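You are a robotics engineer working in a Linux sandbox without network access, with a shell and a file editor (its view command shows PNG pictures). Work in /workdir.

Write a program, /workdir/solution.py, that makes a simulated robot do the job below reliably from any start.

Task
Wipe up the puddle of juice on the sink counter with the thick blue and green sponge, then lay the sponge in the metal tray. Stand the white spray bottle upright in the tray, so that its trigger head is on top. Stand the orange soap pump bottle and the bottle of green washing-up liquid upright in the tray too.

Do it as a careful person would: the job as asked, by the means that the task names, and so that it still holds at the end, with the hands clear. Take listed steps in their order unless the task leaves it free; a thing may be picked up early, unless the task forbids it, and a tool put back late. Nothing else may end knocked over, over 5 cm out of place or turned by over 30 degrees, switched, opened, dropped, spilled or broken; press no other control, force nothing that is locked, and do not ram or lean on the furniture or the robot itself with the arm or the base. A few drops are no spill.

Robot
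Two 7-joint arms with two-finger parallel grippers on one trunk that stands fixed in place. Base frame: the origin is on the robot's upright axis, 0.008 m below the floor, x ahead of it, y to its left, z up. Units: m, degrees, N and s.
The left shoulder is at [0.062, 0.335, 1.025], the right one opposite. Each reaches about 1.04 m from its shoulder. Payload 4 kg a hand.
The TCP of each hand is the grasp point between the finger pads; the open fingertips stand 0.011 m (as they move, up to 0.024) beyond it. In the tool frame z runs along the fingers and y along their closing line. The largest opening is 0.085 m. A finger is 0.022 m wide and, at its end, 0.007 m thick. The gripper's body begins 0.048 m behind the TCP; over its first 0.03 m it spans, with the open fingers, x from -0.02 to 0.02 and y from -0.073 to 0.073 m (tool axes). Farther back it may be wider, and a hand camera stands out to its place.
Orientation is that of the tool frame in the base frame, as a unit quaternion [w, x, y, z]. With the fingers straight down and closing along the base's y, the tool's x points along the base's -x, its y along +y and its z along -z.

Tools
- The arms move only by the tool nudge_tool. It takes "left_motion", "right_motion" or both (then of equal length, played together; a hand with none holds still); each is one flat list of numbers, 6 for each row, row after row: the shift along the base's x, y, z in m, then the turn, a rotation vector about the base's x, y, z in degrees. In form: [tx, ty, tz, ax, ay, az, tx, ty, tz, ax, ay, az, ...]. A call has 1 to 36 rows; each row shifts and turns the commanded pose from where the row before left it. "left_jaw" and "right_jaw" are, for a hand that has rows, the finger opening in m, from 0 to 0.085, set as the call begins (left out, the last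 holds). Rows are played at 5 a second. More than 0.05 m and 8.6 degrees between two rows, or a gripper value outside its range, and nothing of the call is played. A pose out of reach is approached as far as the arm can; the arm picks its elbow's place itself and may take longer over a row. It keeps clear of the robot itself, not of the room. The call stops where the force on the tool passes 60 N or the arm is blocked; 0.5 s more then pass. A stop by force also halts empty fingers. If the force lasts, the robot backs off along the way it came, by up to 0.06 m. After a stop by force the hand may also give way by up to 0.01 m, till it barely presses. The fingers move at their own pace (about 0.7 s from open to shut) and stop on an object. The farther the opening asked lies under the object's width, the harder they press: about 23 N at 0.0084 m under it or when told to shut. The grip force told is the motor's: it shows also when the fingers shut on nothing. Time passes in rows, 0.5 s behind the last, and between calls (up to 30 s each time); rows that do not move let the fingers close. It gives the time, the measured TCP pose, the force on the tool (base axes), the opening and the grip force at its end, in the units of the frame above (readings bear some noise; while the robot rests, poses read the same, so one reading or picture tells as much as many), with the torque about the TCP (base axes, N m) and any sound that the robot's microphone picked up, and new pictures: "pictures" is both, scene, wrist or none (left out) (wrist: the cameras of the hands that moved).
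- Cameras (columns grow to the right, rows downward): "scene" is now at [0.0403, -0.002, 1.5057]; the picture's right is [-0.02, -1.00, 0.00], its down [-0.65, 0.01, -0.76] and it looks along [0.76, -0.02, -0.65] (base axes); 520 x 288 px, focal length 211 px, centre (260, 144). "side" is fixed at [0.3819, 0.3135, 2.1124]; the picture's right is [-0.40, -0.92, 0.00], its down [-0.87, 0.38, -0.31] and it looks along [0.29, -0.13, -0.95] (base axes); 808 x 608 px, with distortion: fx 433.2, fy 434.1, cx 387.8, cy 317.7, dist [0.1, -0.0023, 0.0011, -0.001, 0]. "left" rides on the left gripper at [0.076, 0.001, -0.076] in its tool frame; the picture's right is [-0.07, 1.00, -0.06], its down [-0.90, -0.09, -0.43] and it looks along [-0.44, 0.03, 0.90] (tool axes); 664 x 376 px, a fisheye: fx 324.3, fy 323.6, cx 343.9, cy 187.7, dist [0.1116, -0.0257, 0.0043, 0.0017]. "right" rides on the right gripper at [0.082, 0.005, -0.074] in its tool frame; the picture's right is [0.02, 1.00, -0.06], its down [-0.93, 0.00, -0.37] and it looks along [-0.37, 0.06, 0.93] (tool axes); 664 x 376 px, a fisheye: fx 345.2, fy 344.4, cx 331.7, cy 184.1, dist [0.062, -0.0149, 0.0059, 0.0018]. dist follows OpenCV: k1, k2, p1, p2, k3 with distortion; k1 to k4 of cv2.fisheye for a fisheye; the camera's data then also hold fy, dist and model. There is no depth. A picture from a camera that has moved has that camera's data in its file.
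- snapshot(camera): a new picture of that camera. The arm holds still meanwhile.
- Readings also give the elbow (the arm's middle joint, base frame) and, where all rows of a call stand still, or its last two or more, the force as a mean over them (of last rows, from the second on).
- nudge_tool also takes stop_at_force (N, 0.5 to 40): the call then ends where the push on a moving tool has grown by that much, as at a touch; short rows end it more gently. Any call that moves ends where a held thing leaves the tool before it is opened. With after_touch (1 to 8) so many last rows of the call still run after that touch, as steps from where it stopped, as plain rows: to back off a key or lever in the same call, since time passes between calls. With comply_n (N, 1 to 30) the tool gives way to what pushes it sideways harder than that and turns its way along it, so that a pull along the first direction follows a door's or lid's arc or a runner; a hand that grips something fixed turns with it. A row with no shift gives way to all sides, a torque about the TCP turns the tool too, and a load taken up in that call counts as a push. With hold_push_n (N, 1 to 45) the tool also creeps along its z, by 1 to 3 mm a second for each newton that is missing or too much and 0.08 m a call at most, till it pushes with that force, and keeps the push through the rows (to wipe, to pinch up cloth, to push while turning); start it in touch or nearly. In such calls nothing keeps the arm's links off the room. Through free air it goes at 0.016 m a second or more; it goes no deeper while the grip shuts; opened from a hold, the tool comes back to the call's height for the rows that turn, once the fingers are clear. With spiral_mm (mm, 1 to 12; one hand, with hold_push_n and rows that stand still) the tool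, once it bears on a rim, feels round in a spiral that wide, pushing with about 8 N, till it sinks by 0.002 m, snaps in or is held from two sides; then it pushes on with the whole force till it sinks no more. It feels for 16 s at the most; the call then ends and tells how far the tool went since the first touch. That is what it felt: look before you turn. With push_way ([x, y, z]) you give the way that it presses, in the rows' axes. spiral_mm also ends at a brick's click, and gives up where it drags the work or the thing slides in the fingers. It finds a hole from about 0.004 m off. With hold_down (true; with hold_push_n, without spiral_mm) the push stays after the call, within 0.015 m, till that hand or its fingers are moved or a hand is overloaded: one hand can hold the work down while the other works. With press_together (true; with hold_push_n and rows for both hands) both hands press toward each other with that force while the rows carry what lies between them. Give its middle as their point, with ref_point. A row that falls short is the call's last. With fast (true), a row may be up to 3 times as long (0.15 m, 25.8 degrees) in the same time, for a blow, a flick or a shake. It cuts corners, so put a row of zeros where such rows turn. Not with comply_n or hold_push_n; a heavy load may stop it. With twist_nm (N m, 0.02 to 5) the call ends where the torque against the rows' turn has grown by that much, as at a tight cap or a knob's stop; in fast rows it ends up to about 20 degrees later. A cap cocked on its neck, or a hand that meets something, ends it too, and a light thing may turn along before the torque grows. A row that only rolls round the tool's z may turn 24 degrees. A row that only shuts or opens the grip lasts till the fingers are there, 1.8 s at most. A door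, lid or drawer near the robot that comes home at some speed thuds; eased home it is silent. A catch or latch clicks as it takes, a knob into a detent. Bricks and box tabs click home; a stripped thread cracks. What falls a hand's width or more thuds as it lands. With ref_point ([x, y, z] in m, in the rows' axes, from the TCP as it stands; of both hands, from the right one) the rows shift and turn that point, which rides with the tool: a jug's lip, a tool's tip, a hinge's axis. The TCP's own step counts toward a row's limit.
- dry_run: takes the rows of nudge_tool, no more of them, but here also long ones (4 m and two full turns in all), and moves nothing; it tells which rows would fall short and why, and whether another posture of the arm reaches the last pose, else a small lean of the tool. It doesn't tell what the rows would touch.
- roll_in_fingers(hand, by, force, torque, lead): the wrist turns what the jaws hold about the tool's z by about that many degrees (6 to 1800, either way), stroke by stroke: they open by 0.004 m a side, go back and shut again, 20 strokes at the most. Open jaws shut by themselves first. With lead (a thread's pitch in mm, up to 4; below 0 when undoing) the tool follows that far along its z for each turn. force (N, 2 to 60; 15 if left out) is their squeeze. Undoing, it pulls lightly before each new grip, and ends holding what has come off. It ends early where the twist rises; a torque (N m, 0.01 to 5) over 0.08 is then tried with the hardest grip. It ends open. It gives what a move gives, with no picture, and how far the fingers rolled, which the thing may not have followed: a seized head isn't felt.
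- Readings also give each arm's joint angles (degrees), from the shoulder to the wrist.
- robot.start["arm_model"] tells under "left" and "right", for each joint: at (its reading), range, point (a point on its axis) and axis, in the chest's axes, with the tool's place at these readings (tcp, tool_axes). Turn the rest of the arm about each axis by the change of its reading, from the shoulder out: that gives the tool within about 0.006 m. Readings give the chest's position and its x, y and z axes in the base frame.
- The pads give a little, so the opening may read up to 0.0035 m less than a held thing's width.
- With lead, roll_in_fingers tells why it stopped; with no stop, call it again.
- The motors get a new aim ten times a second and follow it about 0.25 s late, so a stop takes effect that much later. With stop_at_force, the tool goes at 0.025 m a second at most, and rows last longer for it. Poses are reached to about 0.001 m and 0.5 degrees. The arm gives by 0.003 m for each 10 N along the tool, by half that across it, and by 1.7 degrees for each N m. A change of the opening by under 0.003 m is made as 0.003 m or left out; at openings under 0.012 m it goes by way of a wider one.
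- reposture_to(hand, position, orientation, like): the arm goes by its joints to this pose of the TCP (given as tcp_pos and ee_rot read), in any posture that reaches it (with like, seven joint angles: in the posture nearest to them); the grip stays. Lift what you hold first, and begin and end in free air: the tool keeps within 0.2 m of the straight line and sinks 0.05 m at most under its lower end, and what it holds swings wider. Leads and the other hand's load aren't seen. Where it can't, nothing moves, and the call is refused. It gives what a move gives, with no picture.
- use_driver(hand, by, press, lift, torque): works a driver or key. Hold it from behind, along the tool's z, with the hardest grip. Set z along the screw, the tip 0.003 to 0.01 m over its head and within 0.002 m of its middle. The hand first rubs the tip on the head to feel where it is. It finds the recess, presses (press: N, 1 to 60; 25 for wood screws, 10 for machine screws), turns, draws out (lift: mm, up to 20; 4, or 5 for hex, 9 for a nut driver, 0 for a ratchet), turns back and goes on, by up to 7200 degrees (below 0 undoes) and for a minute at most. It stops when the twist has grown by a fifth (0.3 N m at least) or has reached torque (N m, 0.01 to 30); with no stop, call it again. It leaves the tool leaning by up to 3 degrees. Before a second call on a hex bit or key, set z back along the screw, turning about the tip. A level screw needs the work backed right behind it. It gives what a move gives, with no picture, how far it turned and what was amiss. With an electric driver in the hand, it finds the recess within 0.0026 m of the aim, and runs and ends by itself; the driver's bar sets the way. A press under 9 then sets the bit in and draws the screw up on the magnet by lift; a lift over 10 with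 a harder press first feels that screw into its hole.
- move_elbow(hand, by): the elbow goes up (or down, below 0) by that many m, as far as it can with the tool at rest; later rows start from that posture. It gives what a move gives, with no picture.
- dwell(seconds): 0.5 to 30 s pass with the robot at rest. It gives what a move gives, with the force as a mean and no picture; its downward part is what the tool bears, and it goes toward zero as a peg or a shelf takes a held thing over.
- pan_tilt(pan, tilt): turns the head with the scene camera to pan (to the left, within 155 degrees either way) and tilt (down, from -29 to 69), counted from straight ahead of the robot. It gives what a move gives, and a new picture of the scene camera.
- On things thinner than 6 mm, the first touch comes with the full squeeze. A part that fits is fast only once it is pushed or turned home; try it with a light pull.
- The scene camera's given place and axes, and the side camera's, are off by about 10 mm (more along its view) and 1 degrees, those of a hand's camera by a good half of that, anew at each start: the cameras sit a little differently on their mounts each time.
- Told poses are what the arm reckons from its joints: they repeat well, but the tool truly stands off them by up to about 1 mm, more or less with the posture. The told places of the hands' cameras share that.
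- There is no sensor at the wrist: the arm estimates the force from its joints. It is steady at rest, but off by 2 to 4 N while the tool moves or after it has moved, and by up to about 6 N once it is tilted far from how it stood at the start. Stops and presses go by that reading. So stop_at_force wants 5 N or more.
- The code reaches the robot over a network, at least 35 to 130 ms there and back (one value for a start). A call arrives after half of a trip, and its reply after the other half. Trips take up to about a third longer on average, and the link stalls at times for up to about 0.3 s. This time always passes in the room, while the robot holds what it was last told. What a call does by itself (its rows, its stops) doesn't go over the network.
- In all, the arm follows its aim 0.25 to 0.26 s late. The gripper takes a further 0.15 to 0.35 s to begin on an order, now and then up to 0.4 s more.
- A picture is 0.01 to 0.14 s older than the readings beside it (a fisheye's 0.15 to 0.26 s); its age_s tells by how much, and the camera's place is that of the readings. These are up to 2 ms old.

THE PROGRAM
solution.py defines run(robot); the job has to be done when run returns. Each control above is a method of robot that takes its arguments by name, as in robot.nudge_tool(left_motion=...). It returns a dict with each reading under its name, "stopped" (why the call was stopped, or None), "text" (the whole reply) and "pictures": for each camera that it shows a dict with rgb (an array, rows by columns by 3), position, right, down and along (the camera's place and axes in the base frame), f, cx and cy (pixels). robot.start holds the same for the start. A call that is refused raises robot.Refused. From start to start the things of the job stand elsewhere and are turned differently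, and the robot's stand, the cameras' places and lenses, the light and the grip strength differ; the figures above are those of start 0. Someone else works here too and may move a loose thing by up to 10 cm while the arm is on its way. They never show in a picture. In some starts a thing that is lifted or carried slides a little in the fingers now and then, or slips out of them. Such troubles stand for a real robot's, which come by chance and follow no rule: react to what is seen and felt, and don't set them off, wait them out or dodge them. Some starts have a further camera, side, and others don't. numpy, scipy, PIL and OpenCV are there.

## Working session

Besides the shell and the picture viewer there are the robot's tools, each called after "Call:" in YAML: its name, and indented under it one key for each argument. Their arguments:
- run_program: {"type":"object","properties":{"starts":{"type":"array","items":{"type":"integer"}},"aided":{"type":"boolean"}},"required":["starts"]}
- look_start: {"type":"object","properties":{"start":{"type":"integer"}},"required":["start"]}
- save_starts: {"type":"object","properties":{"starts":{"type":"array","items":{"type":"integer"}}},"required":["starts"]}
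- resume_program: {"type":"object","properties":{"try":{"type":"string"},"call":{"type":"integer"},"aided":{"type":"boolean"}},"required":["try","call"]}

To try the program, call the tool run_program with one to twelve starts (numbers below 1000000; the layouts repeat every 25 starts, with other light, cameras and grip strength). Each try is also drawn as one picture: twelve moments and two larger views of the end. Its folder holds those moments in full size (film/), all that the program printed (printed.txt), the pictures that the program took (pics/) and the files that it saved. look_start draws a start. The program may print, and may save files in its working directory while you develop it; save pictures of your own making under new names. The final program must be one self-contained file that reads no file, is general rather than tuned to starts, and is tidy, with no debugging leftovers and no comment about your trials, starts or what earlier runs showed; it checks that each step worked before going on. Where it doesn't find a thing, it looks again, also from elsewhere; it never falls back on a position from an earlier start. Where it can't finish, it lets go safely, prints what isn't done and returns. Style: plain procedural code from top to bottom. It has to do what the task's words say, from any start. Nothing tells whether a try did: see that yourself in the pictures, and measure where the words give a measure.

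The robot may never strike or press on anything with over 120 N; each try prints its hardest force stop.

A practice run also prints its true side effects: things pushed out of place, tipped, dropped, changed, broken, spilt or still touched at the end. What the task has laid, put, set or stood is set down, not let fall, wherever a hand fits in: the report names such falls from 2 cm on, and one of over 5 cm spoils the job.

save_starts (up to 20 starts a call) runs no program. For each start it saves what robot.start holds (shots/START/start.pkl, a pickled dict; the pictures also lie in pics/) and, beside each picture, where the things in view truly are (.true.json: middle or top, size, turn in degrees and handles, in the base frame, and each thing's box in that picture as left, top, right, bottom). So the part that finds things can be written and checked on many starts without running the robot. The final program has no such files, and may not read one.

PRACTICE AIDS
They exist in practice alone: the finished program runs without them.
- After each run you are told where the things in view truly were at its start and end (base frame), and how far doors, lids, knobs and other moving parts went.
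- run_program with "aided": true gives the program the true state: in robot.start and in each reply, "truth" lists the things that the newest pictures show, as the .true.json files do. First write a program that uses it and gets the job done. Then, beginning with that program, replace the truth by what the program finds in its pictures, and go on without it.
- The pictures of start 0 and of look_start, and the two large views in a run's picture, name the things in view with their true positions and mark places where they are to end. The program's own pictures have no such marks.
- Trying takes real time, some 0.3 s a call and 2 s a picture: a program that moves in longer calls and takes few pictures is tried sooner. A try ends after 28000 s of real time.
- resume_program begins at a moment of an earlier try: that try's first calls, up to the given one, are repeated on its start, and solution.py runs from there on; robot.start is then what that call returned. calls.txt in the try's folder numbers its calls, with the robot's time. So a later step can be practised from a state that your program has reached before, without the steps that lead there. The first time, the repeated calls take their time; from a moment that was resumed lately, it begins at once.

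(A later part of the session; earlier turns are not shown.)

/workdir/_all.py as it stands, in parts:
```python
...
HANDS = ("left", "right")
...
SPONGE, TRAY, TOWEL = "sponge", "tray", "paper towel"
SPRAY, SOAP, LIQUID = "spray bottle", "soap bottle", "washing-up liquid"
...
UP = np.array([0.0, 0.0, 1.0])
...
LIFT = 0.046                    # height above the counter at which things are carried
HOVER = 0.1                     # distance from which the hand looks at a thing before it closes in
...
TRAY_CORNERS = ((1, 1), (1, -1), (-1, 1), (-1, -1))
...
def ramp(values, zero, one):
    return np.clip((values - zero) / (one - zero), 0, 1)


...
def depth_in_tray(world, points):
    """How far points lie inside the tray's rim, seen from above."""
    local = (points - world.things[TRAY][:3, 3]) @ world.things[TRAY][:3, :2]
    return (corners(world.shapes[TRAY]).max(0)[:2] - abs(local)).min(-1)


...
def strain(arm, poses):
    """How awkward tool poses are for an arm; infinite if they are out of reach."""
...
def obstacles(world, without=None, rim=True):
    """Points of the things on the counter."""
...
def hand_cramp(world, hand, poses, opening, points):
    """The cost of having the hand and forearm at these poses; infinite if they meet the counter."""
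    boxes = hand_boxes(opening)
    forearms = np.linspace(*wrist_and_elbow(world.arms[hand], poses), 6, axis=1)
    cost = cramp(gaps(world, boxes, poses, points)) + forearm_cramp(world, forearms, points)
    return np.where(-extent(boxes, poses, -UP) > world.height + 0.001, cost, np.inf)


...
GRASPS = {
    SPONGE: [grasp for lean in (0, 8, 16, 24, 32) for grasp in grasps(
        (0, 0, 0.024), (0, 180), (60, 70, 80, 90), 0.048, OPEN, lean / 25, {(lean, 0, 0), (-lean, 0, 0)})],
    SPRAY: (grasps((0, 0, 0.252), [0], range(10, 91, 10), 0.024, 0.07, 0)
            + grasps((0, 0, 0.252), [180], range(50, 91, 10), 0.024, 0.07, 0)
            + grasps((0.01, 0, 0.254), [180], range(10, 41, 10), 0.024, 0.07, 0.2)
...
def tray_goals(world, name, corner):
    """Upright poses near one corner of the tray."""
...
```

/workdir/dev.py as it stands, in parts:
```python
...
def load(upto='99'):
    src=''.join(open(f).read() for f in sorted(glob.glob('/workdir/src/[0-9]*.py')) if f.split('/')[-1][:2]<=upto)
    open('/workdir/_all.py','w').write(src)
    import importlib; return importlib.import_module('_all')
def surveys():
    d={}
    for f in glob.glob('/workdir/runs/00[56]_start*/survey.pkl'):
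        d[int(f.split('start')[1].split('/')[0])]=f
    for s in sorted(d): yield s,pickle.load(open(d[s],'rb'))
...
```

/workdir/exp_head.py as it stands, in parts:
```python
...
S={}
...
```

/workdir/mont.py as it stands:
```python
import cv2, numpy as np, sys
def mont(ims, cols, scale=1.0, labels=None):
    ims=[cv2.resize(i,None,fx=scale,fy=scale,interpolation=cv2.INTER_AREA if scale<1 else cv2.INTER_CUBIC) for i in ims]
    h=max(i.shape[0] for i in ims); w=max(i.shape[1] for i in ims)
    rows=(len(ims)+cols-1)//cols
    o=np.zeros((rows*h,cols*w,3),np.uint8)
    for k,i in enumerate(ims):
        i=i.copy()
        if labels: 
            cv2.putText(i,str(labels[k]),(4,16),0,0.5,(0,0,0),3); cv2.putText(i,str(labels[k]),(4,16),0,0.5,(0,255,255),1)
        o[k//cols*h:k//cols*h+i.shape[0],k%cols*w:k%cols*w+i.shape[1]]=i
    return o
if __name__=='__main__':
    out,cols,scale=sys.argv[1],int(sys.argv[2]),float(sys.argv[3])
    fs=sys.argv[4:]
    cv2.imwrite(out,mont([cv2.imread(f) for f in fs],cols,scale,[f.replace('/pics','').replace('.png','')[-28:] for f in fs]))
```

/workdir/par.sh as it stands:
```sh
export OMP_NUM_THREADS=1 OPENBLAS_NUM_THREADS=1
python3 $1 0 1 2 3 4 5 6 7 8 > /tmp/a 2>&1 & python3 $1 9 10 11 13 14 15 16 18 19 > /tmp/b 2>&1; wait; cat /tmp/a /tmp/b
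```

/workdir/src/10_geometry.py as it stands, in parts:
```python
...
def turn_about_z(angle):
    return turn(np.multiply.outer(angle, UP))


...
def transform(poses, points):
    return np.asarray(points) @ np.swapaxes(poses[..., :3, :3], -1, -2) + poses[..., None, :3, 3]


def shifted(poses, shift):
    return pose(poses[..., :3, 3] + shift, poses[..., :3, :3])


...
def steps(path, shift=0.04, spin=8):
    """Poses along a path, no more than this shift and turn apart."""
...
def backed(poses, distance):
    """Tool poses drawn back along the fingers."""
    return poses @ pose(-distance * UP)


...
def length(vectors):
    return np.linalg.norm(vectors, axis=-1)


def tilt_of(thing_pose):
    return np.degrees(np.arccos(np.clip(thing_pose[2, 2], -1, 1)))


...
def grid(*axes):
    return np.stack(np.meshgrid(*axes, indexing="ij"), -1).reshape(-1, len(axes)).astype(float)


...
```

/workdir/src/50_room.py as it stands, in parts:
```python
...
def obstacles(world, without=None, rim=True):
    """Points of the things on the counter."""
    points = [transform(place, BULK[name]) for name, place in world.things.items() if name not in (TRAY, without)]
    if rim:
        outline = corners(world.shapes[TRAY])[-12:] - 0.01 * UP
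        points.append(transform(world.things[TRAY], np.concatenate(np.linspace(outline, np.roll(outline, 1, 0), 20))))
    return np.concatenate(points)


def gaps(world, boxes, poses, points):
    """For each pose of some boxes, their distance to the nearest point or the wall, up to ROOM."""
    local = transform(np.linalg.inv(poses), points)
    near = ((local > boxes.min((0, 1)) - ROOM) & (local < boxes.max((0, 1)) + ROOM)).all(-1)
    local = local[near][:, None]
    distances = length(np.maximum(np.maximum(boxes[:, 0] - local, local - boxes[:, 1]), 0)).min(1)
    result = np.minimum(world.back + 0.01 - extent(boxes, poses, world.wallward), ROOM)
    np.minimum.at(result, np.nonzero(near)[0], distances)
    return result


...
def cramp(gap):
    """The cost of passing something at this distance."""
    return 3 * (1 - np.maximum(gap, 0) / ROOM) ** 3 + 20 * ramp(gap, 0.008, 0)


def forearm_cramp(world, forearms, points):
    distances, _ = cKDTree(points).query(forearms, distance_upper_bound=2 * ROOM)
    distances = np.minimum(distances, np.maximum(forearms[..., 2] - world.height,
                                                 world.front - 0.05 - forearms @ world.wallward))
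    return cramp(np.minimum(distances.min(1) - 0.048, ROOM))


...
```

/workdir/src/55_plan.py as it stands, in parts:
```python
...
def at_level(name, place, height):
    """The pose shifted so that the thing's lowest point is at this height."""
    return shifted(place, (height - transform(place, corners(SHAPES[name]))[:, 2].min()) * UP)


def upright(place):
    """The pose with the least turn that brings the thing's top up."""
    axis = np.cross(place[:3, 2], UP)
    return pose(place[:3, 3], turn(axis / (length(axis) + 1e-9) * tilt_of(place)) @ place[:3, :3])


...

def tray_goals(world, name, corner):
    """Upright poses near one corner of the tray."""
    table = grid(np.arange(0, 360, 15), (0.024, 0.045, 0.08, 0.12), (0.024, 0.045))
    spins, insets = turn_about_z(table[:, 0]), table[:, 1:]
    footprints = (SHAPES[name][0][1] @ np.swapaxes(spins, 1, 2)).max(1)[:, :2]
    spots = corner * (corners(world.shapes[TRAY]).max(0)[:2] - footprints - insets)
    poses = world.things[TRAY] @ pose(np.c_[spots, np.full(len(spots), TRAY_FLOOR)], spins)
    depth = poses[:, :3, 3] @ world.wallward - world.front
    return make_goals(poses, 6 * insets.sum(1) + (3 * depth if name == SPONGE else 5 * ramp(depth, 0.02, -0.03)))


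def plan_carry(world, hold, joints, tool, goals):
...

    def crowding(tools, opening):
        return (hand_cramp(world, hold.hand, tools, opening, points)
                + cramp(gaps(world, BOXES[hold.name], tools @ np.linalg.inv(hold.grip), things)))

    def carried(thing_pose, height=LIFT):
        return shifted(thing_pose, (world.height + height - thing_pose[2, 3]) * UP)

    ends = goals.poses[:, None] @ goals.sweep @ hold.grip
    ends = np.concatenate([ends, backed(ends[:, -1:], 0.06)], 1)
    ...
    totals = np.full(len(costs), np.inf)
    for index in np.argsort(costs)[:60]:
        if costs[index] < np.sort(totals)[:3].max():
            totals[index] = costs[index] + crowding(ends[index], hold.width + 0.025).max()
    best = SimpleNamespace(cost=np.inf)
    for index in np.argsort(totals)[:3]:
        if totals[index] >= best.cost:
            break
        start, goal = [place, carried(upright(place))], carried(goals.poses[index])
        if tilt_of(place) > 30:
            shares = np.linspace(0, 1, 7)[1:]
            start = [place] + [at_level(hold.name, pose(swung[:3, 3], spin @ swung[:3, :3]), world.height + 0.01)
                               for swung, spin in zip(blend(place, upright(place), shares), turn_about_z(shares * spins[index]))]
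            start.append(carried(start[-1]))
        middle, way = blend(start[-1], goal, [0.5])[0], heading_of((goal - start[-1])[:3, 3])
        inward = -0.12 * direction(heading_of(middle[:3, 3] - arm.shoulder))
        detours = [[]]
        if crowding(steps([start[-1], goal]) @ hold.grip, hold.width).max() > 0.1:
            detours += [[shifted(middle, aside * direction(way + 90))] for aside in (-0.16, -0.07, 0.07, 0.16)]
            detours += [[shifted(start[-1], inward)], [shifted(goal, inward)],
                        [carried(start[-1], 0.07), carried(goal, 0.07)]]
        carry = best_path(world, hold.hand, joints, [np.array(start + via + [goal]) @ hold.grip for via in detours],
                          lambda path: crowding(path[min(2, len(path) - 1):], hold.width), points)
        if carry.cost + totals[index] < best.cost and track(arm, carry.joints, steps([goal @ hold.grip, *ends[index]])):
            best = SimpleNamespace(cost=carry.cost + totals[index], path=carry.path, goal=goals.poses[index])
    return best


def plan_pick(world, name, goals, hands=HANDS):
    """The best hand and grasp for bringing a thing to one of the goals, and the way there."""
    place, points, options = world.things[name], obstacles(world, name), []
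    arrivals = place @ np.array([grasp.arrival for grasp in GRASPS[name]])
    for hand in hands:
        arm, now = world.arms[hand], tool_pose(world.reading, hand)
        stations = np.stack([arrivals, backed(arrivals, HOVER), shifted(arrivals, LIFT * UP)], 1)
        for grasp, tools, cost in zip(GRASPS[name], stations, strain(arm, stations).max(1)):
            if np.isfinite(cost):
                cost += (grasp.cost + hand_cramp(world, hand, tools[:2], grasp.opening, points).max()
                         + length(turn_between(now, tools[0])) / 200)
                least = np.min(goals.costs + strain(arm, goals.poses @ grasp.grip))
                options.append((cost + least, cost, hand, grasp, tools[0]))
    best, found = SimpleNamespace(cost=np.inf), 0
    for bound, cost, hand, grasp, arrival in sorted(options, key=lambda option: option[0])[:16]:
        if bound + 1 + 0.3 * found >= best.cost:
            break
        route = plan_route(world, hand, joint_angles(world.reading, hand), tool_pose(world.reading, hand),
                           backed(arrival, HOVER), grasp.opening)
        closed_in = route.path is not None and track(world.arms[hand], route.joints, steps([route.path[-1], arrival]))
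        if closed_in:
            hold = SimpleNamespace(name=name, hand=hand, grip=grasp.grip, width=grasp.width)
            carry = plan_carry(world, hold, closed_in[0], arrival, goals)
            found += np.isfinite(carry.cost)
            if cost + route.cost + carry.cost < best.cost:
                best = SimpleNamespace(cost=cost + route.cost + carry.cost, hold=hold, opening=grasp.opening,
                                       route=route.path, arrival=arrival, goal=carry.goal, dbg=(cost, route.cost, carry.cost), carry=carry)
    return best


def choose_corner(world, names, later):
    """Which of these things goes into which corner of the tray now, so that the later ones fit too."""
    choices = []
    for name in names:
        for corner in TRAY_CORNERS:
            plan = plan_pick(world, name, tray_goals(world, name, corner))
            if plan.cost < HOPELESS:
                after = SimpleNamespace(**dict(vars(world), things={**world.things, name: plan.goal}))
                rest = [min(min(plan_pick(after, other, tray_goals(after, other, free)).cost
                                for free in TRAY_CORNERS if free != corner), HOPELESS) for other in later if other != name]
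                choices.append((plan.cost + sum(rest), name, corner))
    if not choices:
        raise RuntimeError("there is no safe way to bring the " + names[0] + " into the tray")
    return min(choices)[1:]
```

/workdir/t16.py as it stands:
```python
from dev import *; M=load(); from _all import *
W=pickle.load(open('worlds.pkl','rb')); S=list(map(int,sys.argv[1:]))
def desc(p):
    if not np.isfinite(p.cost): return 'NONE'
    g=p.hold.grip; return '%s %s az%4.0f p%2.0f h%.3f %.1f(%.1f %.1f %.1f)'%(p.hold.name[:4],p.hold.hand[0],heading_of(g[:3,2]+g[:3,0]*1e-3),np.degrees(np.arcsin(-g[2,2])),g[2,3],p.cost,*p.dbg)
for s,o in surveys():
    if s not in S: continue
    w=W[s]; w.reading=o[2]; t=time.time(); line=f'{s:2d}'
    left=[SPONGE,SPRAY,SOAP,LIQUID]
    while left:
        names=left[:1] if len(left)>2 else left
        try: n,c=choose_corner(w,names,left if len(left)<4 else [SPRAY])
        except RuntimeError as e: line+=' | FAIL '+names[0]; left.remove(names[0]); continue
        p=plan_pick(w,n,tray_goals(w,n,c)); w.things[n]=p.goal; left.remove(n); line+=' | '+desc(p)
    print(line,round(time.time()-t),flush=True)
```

```bash
cat /tmp/a /tmp/b; kill -- -$(cat /tmp/bash_jobs.1000/61657d802aed/pid)
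```

```text
 0 | spon l az   0 p70 h0.032 2.0(0.3 0.4 1.3) | spra r az -45 p 8 h0.197 1.8(0.6 0.4 0.8) | wash l az -45 p12 h0.192 2.8(0.1 0.6 2.1) | soap l az -67 p32 h0.134 1.4(0.1 0.7 0.6) 118
 1 | spon l az   0 p60 h0.031 2.0(0.3 0.6 1.1) | spra r az 180 p60 h0.259 1.6(0.8 0.2 0.6) | soap r az-127 p32 h0.134 1.3(0.0 0.7 0.7) | FAIL washing-up liquid 131
 2 | spon l az   0 p60 h0.031 1.7(0.2 0.4 1.1) | spra l az 180 p30 h0.258 2.1(0.5 0.7 0.9) | soap r az 128 p20 h0.133 1.5(0.1 0.6 0.7) | wash l az -45 p12 h0.192 1.3(0.1 0.6 0.5) 105
 3 | spon l az   0 p70 h0.032 2.3(0.5 0.4 1.3) | spra r az   0 p40 h0.257 1.3(0.3 0.3 0.7) | soap l az  38 p12 h0.132 1.7(0.3 0.6 0.8) | wash l az -75 p35 h0.195 1.1(0.0 0.4 0.7) 70
 4 | spon l az 180 p60 h0.031 2.3(0.7 0.5 1.0) | spra r az 180 p50 h0.258 1.1(0.2 0.3 0.6) | soap l az-112 p32 h0.134 1.2(0.0 0.5 0.6) | wash l az -90 p22 h0.193 1.8(0.1 0.6 1.1) 92
 5 | spon l az 180 p70 h0.032 2.5(0.5 0.5 1.5) | spra r az   0 p40 h0.257 1.2(0.1 0.3 0.7) | soap l az 173 p20 h0.133 1.4(0.1 0.7 0.6) | wash l az -90 p35 h0.195 1.1(0.0 0.5 0.6) 65
 9 | spon l az   0 p60 h0.031 2.1(0.2 0.5 1.3) | spra l az  30 p 8 h0.198 2.6(0.6 0.9 1.1) | soap l az 128 p12 h0.132 1.8(0.3 0.8 0.6) | wash l az -90 p35 h0.195 1.2(0.0 0.4 0.7) 81
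10 | FAIL sponge | spra r az 180 p50 h0.258 1.3(0.3 0.3 0.7) | soap l az -82 p12 h0.132 2.7(0.4 0.7 1.6) | wash l az -45 p35 h0.195 1.2(0.0 0.5 0.7) 47
11 | FAIL sponge | spra r az   0 p50 h0.258 1.5(0.3 0.2 1.0) | soap r az  53 p12 h0.132 2.5(0.4 0.5 1.5) | wash r az -60 p35 h0.195 1.3(0.0 0.7 0.6) 89
13 | spon l az   0 p60 h0.031 2.2(0.1 0.5 1.5) | spra r az 180 p50 h0.258 1.2(0.2 0.3 0.7) | wash l az  15 p22 h0.193 1.5(0.1 0.4 1.0) | soap l az-157 p32 h0.134 1.4(0.0 0.6 0.7) 98
14 | spon l az 180 p60 h0.031 2.5(0.5 0.5 1.6) | spra r az   0 p40 h0.257 1.8(0.5 0.2 1.0) | soap r az 128 p20 h0.133 1.8(0.2 0.7 0.9) | wash l az -45 p35 h0.195 1.4(0.0 0.5 1.0) 99
15 | spon l az   0 p60 h0.031 2.2(0.2 0.5 1.5) | spra r az   0 p40 h0.257 1.0(0.1 0.3 0.6) | wash l az -30 p22 h0.193 1.8(0.1 0.5 1.3) | soap l az -22 p20 h0.133 1.3(0.1 0.6 0.6) 96
```

```bash
cd /workdir && export OMP_NUM_THREADS=1 OPENBLAS_NUM_THREADS=1; (timeout 300 python3 -m cProfile -s cumtime t16.py 5 | head -40 | cut -c1-130) & 
cat > t17.py <<'EOF'
from dev import *; M=load(); from _all import *
np.set_printoptions(linewidth=200,precision=2,suppress=True)
W=pickle.load(open('worlds.pkl','rb')); S=dict(surveys())
for s,n in((10,SPONGE),(11,SPONGE),(1,LIQUID)):
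    w=W[s]; w.reading=S[s][2]; pts=obstacles(w,n)
    for h in HANDS:
        L=[]
        for g in GRASPS[n]:
            a=w.things[n]@g.arrival; st=np.array([a,backed(a,HOVER),shifted(a,LIFT*UP),shifted(w.things[n]@g.grip,LIFT*UP)]); c=strain(w.arms[h],st)
            if np.isfinite(c[0]) and len(L)<4: L.append(1); print(s,h,g.cost,c,hand_cramp(w,h,st[:2],g.opening,pts),[round(float(np.min(strain(w.arms[h],tray_goals(w,n,k).poses@g.grip))),1) for k in TRAY_CORNERS])
EOF
sleep 3; python3 t17.py; wait
```

```text
10 left 0.32 [0.27 0.77 0.67  inf] [0.39 0.8 ] [0.0, 0.0, 0.0, 0.0]
10 left 0.9199999999999999 [0.27 0.77 0.67  inf] [23.   0.8] [0.0, 0.0, 0.0, 0.0]
10 left 0.32 [0.51 1.32 1.13  inf] [0. 0.] [0.0, 0.0, 0.0, 0.2]
10 left 0.9199999999999999 [0.51 1.32 1.13  inf] [1.63 0.07] [0.0, 0.0, 0.0, 0.2]
11 left 0.32 [0.15 0.12 0.42  inf] [0. 0.] [0.0, 0.0, inf, 0.7]
11 left 0.9199999999999999 [0.15 0.12 0.42  inf] [0. 0.] [0.0, 0.0, inf, 0.7]
11 left 0.32 [0.86  inf  inf  inf] [0. 0.] [0.0, 0.0, inf, inf]
11 left 0.9199999999999999 [0.86  inf  inf  inf] [0. 0.] [0.0, 0.0, inf, inf]
11 right 0.64 [0.78  inf  inf  inf] [0. 0.] [0.0, 0.0, 0.0, 0.0]
11 right 0.64 [0.16 0.26 0.44  inf] [0. 0.] [0.0, 0.0, 0.0, 0.0]
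11 right 1.24 [0.16 0.26 0.44  inf] [0. 0.] [0.0, 0.0, 0.0, 0.0]
11 right 0.64 [0.22 0.35 0.58  inf] [0. 0.] [0.0, 0.0, 0.0, 0.0]
1 right 0.0 [0.   0.02 0.02 0.02] [12.69  0.41] [0.0, 0.1, 0.1, 0.3]
1 right 0.6 [0.   0.02 0.02 0.02] [23.    0.41] [0.0, 0.1, 0.1, 0.3]
1 right 0.0 [0.09 0.01 0.32 0.32] [0.81 0.  ] [0.0, 0.0, 0.0, 0.2]
1 right 0.6 [0.09 0.01 0.32 0.32] [23.    0.02] [0.0, 0.0, 0.0, 0.2]
 5 | spon l az 180 p70 h0.032 2.5(0.5 0.5 1.5) | spra r az   0 p40 h0.257 1.2(0.1 0.3 0.7) | soap l az 173 p20 h0.133 1.4(0.1 0.7 
         37476523 function calls (37455823 primitive calls) in 76.604 seconds

   Ordered by: cumulative time

   ncalls  tottime  percall  cumtime  percall filename:lineno(function)
    397/1    0.003    0.000   76.625   76.625 {built-in method builtins.exec}
        1    0.001    0.001   76.625   76.625 t16.py:1(<module>)
       84    0.098    0.001   76.111    0.906 _all.py:921(plan_pick)
        4    0.001    0.000   75.586   18.897 _all.py:951(choose_corner)
      410    0.169    0.000   63.017    0.154 _all.py:876(plan_carry)
16297/11749    0.003    0.000   59.631    0.005 {built-in method builtins.min}
       80    0.002    0.000   59.629    0.745 _all.py:959(<genexpr>)
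    24948    0.143    0.000   46.453    0.002 _all.py:881(crowding)
     1248    0.090    0.000   43.332    0.035 _all.py:786(best_path)
    29933    0.378    0.000   38.778    0.001 _all.py:778(hand_cramp)
    54881   11.425    0.000   32.847    0.001 _all.py:750(gaps)
     5618    0.019    0.000   21.103    0.004 _all.py:915(<lambda>)
  1553895   18.126    0.000   18.126    0.000 {method 'reduce' of 'numpy.ufunc' objects}
     2520    0.978    0.000   16.569    0.007 _all.py:722(track)
    31188    9.617    0.000   14.761    0.000 _all.py:771(forearm_cramp)
   345921    0.094    0.000    8.702    0.000 _methods.py:66(_all)
   114332    2.352    0.000    8.424    0.000 _all.py:49(turn_between)
    54881    0.028    0.000    8.339    0.000 {method 'all' of 'numpy.ndarray' objects}
      411    0.007    0.000    8.251    0.020 _all.py:802(plan_route)
    66165    2.957    0.000    5.888    0.000 _all.py:237(forward)
    61457    5.200    0.000    5.310    0.000 _all.py:54(transform)
   298656    0.232    0.000    4.875    0.000 _all.py:96(length)
   298656    1.221    0.000    4.611    0.000 _linalg.py:2623(norm)
   102056    0.118    0.000    4.120    0.000 fromnumeric.py:69(_wrapreduction)
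     8581    0.262    0.000    3.856    0.000 _all.py:69(steps)
   114332    1.590    0.000    3.149    0.000 numeric.py:2373(isclose)
     1233    0.002    0.000    3.002    0.002 _all.py:814(<lambda>)
   500324    1.015    0.000    2.466    0.000 _all.py:33(pose)
   440201    0.259    0.000    2.080    0.000 fromnumeric.py:51(_wrapfunc)
    31188    0.035    0.000    2.057    0.000 fromnumeric.py:3168(amax)
    31188    0.023    0.000    2.002    0.000 fromnumeric.py:3306(amin)
    21804    0.191    0.000    1.757    0.000 _all.py:62(blend)
    57954    0.715    0.000    1.581    0.000 function_base.py:26(linspace)
    29933    0.701    0.000    1.548    0.000 _all.py:252(hand_boxes)
```

```bash
cd /workdir && python3 - <<'EOF'
s=open('src/50_room.py').read()
s=s.replace("    return np.concatenate(points)\n","    return cKDTree(np.concatenate(points))\n")
s=s.replace('''    local = transform(np.linalg.inv(poses), points)
    near = ((local > boxes.min((0, 1)) - ROOM) & (local < boxes.max((0, 1)) + ROOM)).all(-1)
    local = local[near][:, None]
''','''    low, high = boxes.min((0, 1)) - ROOM, boxes.max((0, 1)) + ROOM
    middles = transform(poses, [(low + high) / 2])[:, 0]
    nearby = points.query_ball_point(middles.mean(0), length(middles - middles.mean(0)).max() + length(high - low) / 2)
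    local = np.swapaxes(poses[:, :3, :3], 1, 2) @ (points.data[nearby].T - poses[:, :3, 3:])
    near = ((local > low[:, None]) & (local < high[:, None])).all(1)
    local = np.swapaxes(local, 1, 2)[near][:, None]
''')
s=s.replace("cKDTree(points).query(","points.query(")
open('src/50_room.py','w').write(s)
s=open('src/55_plan.py').read()
s=s.replace('''    def crowding(tools, opening):
        return (hand_cramp(world, hold.hand, tools, opening, points)
                + cramp(gaps(world, BOXES[hold.name], tools @ np.linalg.inv(hold.grip), things)))
''','''    def crowding(tools, opening):
        cost = (hand_cramp(world, hold.hand, tools, opening, points)
                + cramp(gaps(world, BOXES[hold.name], tools @ np.linalg.inv(hold.grip), things)))
        return np.minimum(cost, 2 * HOPELESS)

    def crowding_on_the_way(tools):
        return crowding(tools, hold.width) * ramp(length((tools - tool)[:, :2, 3]), 0.005, 0.05)
''')
s=s.replace("[place, carried(upright(place))]","[place, at_level(hold.name, place, world.height + LIFT)]").replace("tilt_of(place) > 30","tilt_of(place) > 40")
s=s.replace("if crowding(steps([start[-1], goal]) @ hold.grip, hold.width).max() > 0.1:","if crowding_on_the_way(steps([start[-1], goal]) @ hold.grip).max() > 0.2:")
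s=s.replace("lambda path: crowding(path[min(2, len(path) - 1):], hold.width), points)","crowding_on_the_way, points)")
s=s.replace("def plan_pick(world, name, goals, hands=HANDS):","def plan_pick(world, name, goals, hands=HANDS, effort=4):")
s=s.replace("if bound + 1 + 0.3 * found >= best.cost:","if found >= effort:")
s=s.replace("            found += np.isfinite(carry.cost)\n","            found += (carry.cost < HOPELESS) / max(1, carry.cost / 2)\n")
s=s.replace('''def tray_goals(world, name, corner):
    """Upright poses near one corner of the tray."""
    table = grid(np.arange(0, 360, 15), (0.024, 0.045, 0.08, 0.12), (0.024, 0.045))
    spins, insets = turn_about_z(table[:, 0]), table[:, 1:]
''','''def free_corners(world, name):
    """The corners of the tray that no other thing stands near."""
    taken = [(place - world.things[TRAY])[:3, 3] @ world.things[TRAY][:3, :2] for other, place in world.things.items()
             if other not in (name, TRAY) and depth_in_tray(world, place[:3, 3]) > 0]
    return [corner for corner in TRAY_CORNERS if not any((spot * corner > 0).all() for spot in taken)]


def tray_goals(world, name, wanted):
    """Upright poses near some corners of the tray."""
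    table = grid(np.arange(0, 360, 15), (0.024, 0.045, 0.08, 0.12), (0.024, 0.045), range(len(wanted)))
    spins, insets, corner = turn_about_z(table[:, 0]), table[:, 1:3], np.array(wanted)[np.int32(table[:, 3])]
''')
s=s.replace('''        for corner in TRAY_CORNERS:
            plan = plan_pick(world, name, tray_goals(world, name, corner))
''','''        for corner in free_corners(world, name):
            plan = plan_pick(world, name, tray_goals(world, name, [corner]), effort=1)
''')
s=s.replace('''                rest = [min(min(plan_pick(after, other, tray_goals(after, other, free)).cost
                                for free in TRAY_CORNERS if free != corner), HOPELESS) for other in later if other != name]
                choices.append((plan.cost + sum(rest), name, corner))
''','''                rest = [plan_pick(after, other, tray_goals(after, other, free_corners(after, other)), effort=1).cost
                        for other in later if other != name]
                choices.append((plan.cost + np.minimum(rest, HOPELESS).sum(), name, corner))
''')
open('src/55_plan.py','w').write(s)
EOF
sed -i 's/tray_goals(w,n,c)/tray_goals(w,n,[c])/' t16.py; timeout 400 bash par.sh t16.py
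```

```text
 0 | spon l az   0 p70 h0.032 2.0(0.3 0.4 1.3) | spra r az -45 p 8 h0.197 1.8(0.6 0.4 0.8) | soap l az -82 p32 h0.134 2.4(0.1 0.7 1.6) | wash l az -45 p22 h0.193 1.4(0.1 0.6 0.8) 15
 1 | spon l az   0 p60 h0.031 2.2(0.3 0.6 1.3) | spra r az 180 p60 h0.259 1.6(0.8 0.2 0.6) | soap r az-142 p32 h0.134 1.7(0.1 0.7 1.0) | wash r az-150 p22 h0.193 1.9(0.4 0.6 0.8) 4
 2 | spon l az   0 p70 h0.032 1.7(0.3 0.4 1.1) | spra l az 180 p30 h0.258 2.1(0.5 0.7 0.9) | soap r az 128 p20 h0.133 1.5(0.1 0.6 0.7) | wash l az -45 p12 h0.192 1.3(0.1 0.6 0.5) 6
 3 | spon l az 180 p90 h0.032 2.1(0.6 0.4 1.1) | spra r az   0 p30 h0.256 1.3(0.3 0.3 0.7) | soap l az  38 p12 h0.132 1.7(0.3 0.6 0.8) | wash l az -75 p35 h0.195 1.1(0.0 0.4 0.7) 3
 4 | spon l az 180 p60 h0.031 2.3(0.7 0.5 1.0) | spra r az 180 p50 h0.258 1.1(0.2 0.3 0.6) | soap l az-127 p32 h0.134 1.1(0.1 0.5 0.5) | wash l az-105 p22 h0.193 1.7(0.1 0.6 1.0) 4
 5 | spon l az 180 p70 h0.032 2.5(0.5 0.5 1.5) | spra r az   0 p40 h0.257 1.2(0.1 0.3 0.7) | soap l az 173 p20 h0.133 1.4(0.1 0.7 0.5) | wash l az -90 p35 h0.195 1.1(0.0 0.5 0.6) 4
 6 | spon l az 180 p60 h0.031 2.3(0.4 0.5 1.5) | spra r az 105 p10 h0.186 3.7(1.6 0.4 1.8) | soap r az   8 p12 h0.132 1.6(0.4 0.6 0.7) | wash l az   0 p12 h0.192 1.9(0.5 0.7 0.7) 8
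 7 | spon l az   0 p70 h0.032 2.2(0.4 0.4 1.3) | spra r az 180 p30 h0.258 2.1(0.9 0.4 0.8) | soap r az -67 p20 h0.133 1.8(0.1 0.7 0.9) | wash l az   0 p12 h0.192 1.6(0.1 0.6 1.0) 4
 8 | spon l az   0 p70 h0.032 1.6(0.3 0.4 1.0) | spra r az -30 p 8 h0.198 1.4(0.4 0.4 0.7) | soap r az -82 p20 h0.133 1.9(0.3 0.7 1.0) | wash l az -45 p22 h0.193 1.3(0.1 0.6 0.6) 9
 9 | spon l az   0 p60 h0.031 2.1(0.2 0.5 1.3) | spra r az  45 p 8 h0.197 2.2(0.7 0.5 1.1) | soap l az 128 p12 h0.132 1.7(0.3 0.8 0.5) | wash l az-105 p35 h0.195 1.2(0.0 0.4 0.7) 4
10 | spon l az 180 p70 h0.032 3.3(1.2 0.5 1.5) | spra r az 180 p50 h0.258 1.3(0.3 0.3 0.7) | soap l az -82 p12 h0.132 2.4(0.4 0.7 1.3) | wash l az -45 p35 h0.195 1.4(0.0 0.5 0.9) 6
11 | spon l az   0 p60 h0.031 2.3(0.9 0.6 0.9) | spra r az   0 p50 h0.258 1.5(0.3 0.2 1.0) | soap r az  68 p12 h0.132 1.9(0.4 0.5 0.9) | wash r az -60 p35 h0.195 1.3(0.0 0.7 0.6) 9
13 | spon l az   0 p60 h0.031 2.2(0.1 0.5 1.5) | spra r az 180 p50 h0.258 1.2(0.2 0.3 0.7) | soap l az-142 p32 h0.134 1.7(0.1 0.6 1.0) | wash l az  15 p35 h0.195 1.2(0.0 0.4 0.8) 6
14 | spon l az 180 p60 h0.031 2.5(0.5 0.5 1.6) | spra r az   0 p40 h0.257 1.8(0.5 0.2 1.0) | soap r az 143 p20 h0.133 1.8(0.2 0.7 0.9) | wash l az -45 p35 h0.195 1.4(0.0 0.5 1.0) 7
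15 | spon l az   0 p60 h0.031 2.2(0.2 0.5 1.5) | spra r az   0 p40 h0.257 1.0(0.1 0.3 0.6) | wash l az -30 p22 h0.193 1.8(0.1 0.5 1.3) | soap l az -22 p20 h0.133 1.3(0.1 0.6 0.6) 6
16 | spon l az 180 p60 h0.031 2.3(0.4 0.5 1.5) | spra r az 180 p20 h0.257 1.7(0.5 0.5 0.7) | soap l az -22 p12 h0.132 1.7(0.4 0.8 0.6) | wash l az  15 p22 h0.193 1.4(0.1 0.6 0.7) 5
18 | spon l az   0 p90 h0.032 2.1(0.5 0.4 1.1) | spra r az 180 p30 h0.258 1.4(0.2 0.5 0.7) | soap l az -22 p20 h0.133 1.4(0.2 0.4 0.8) | wash l az-135 p35 h0.195 1.4(0.2 0.4 0.9) 4
19 | spon l az   0 p60 h0.031 1.7(0.1 0.5 1.0) | spra r az -45 p 8 h0.197 2.5(1.2 0.3 1.0) | wash l az 180 p22 h0.193 1.9(0.1 0.5 1.3) | soap l az -22 p20 h0.133 1.2(0.1 0.6 0.5) 7
```

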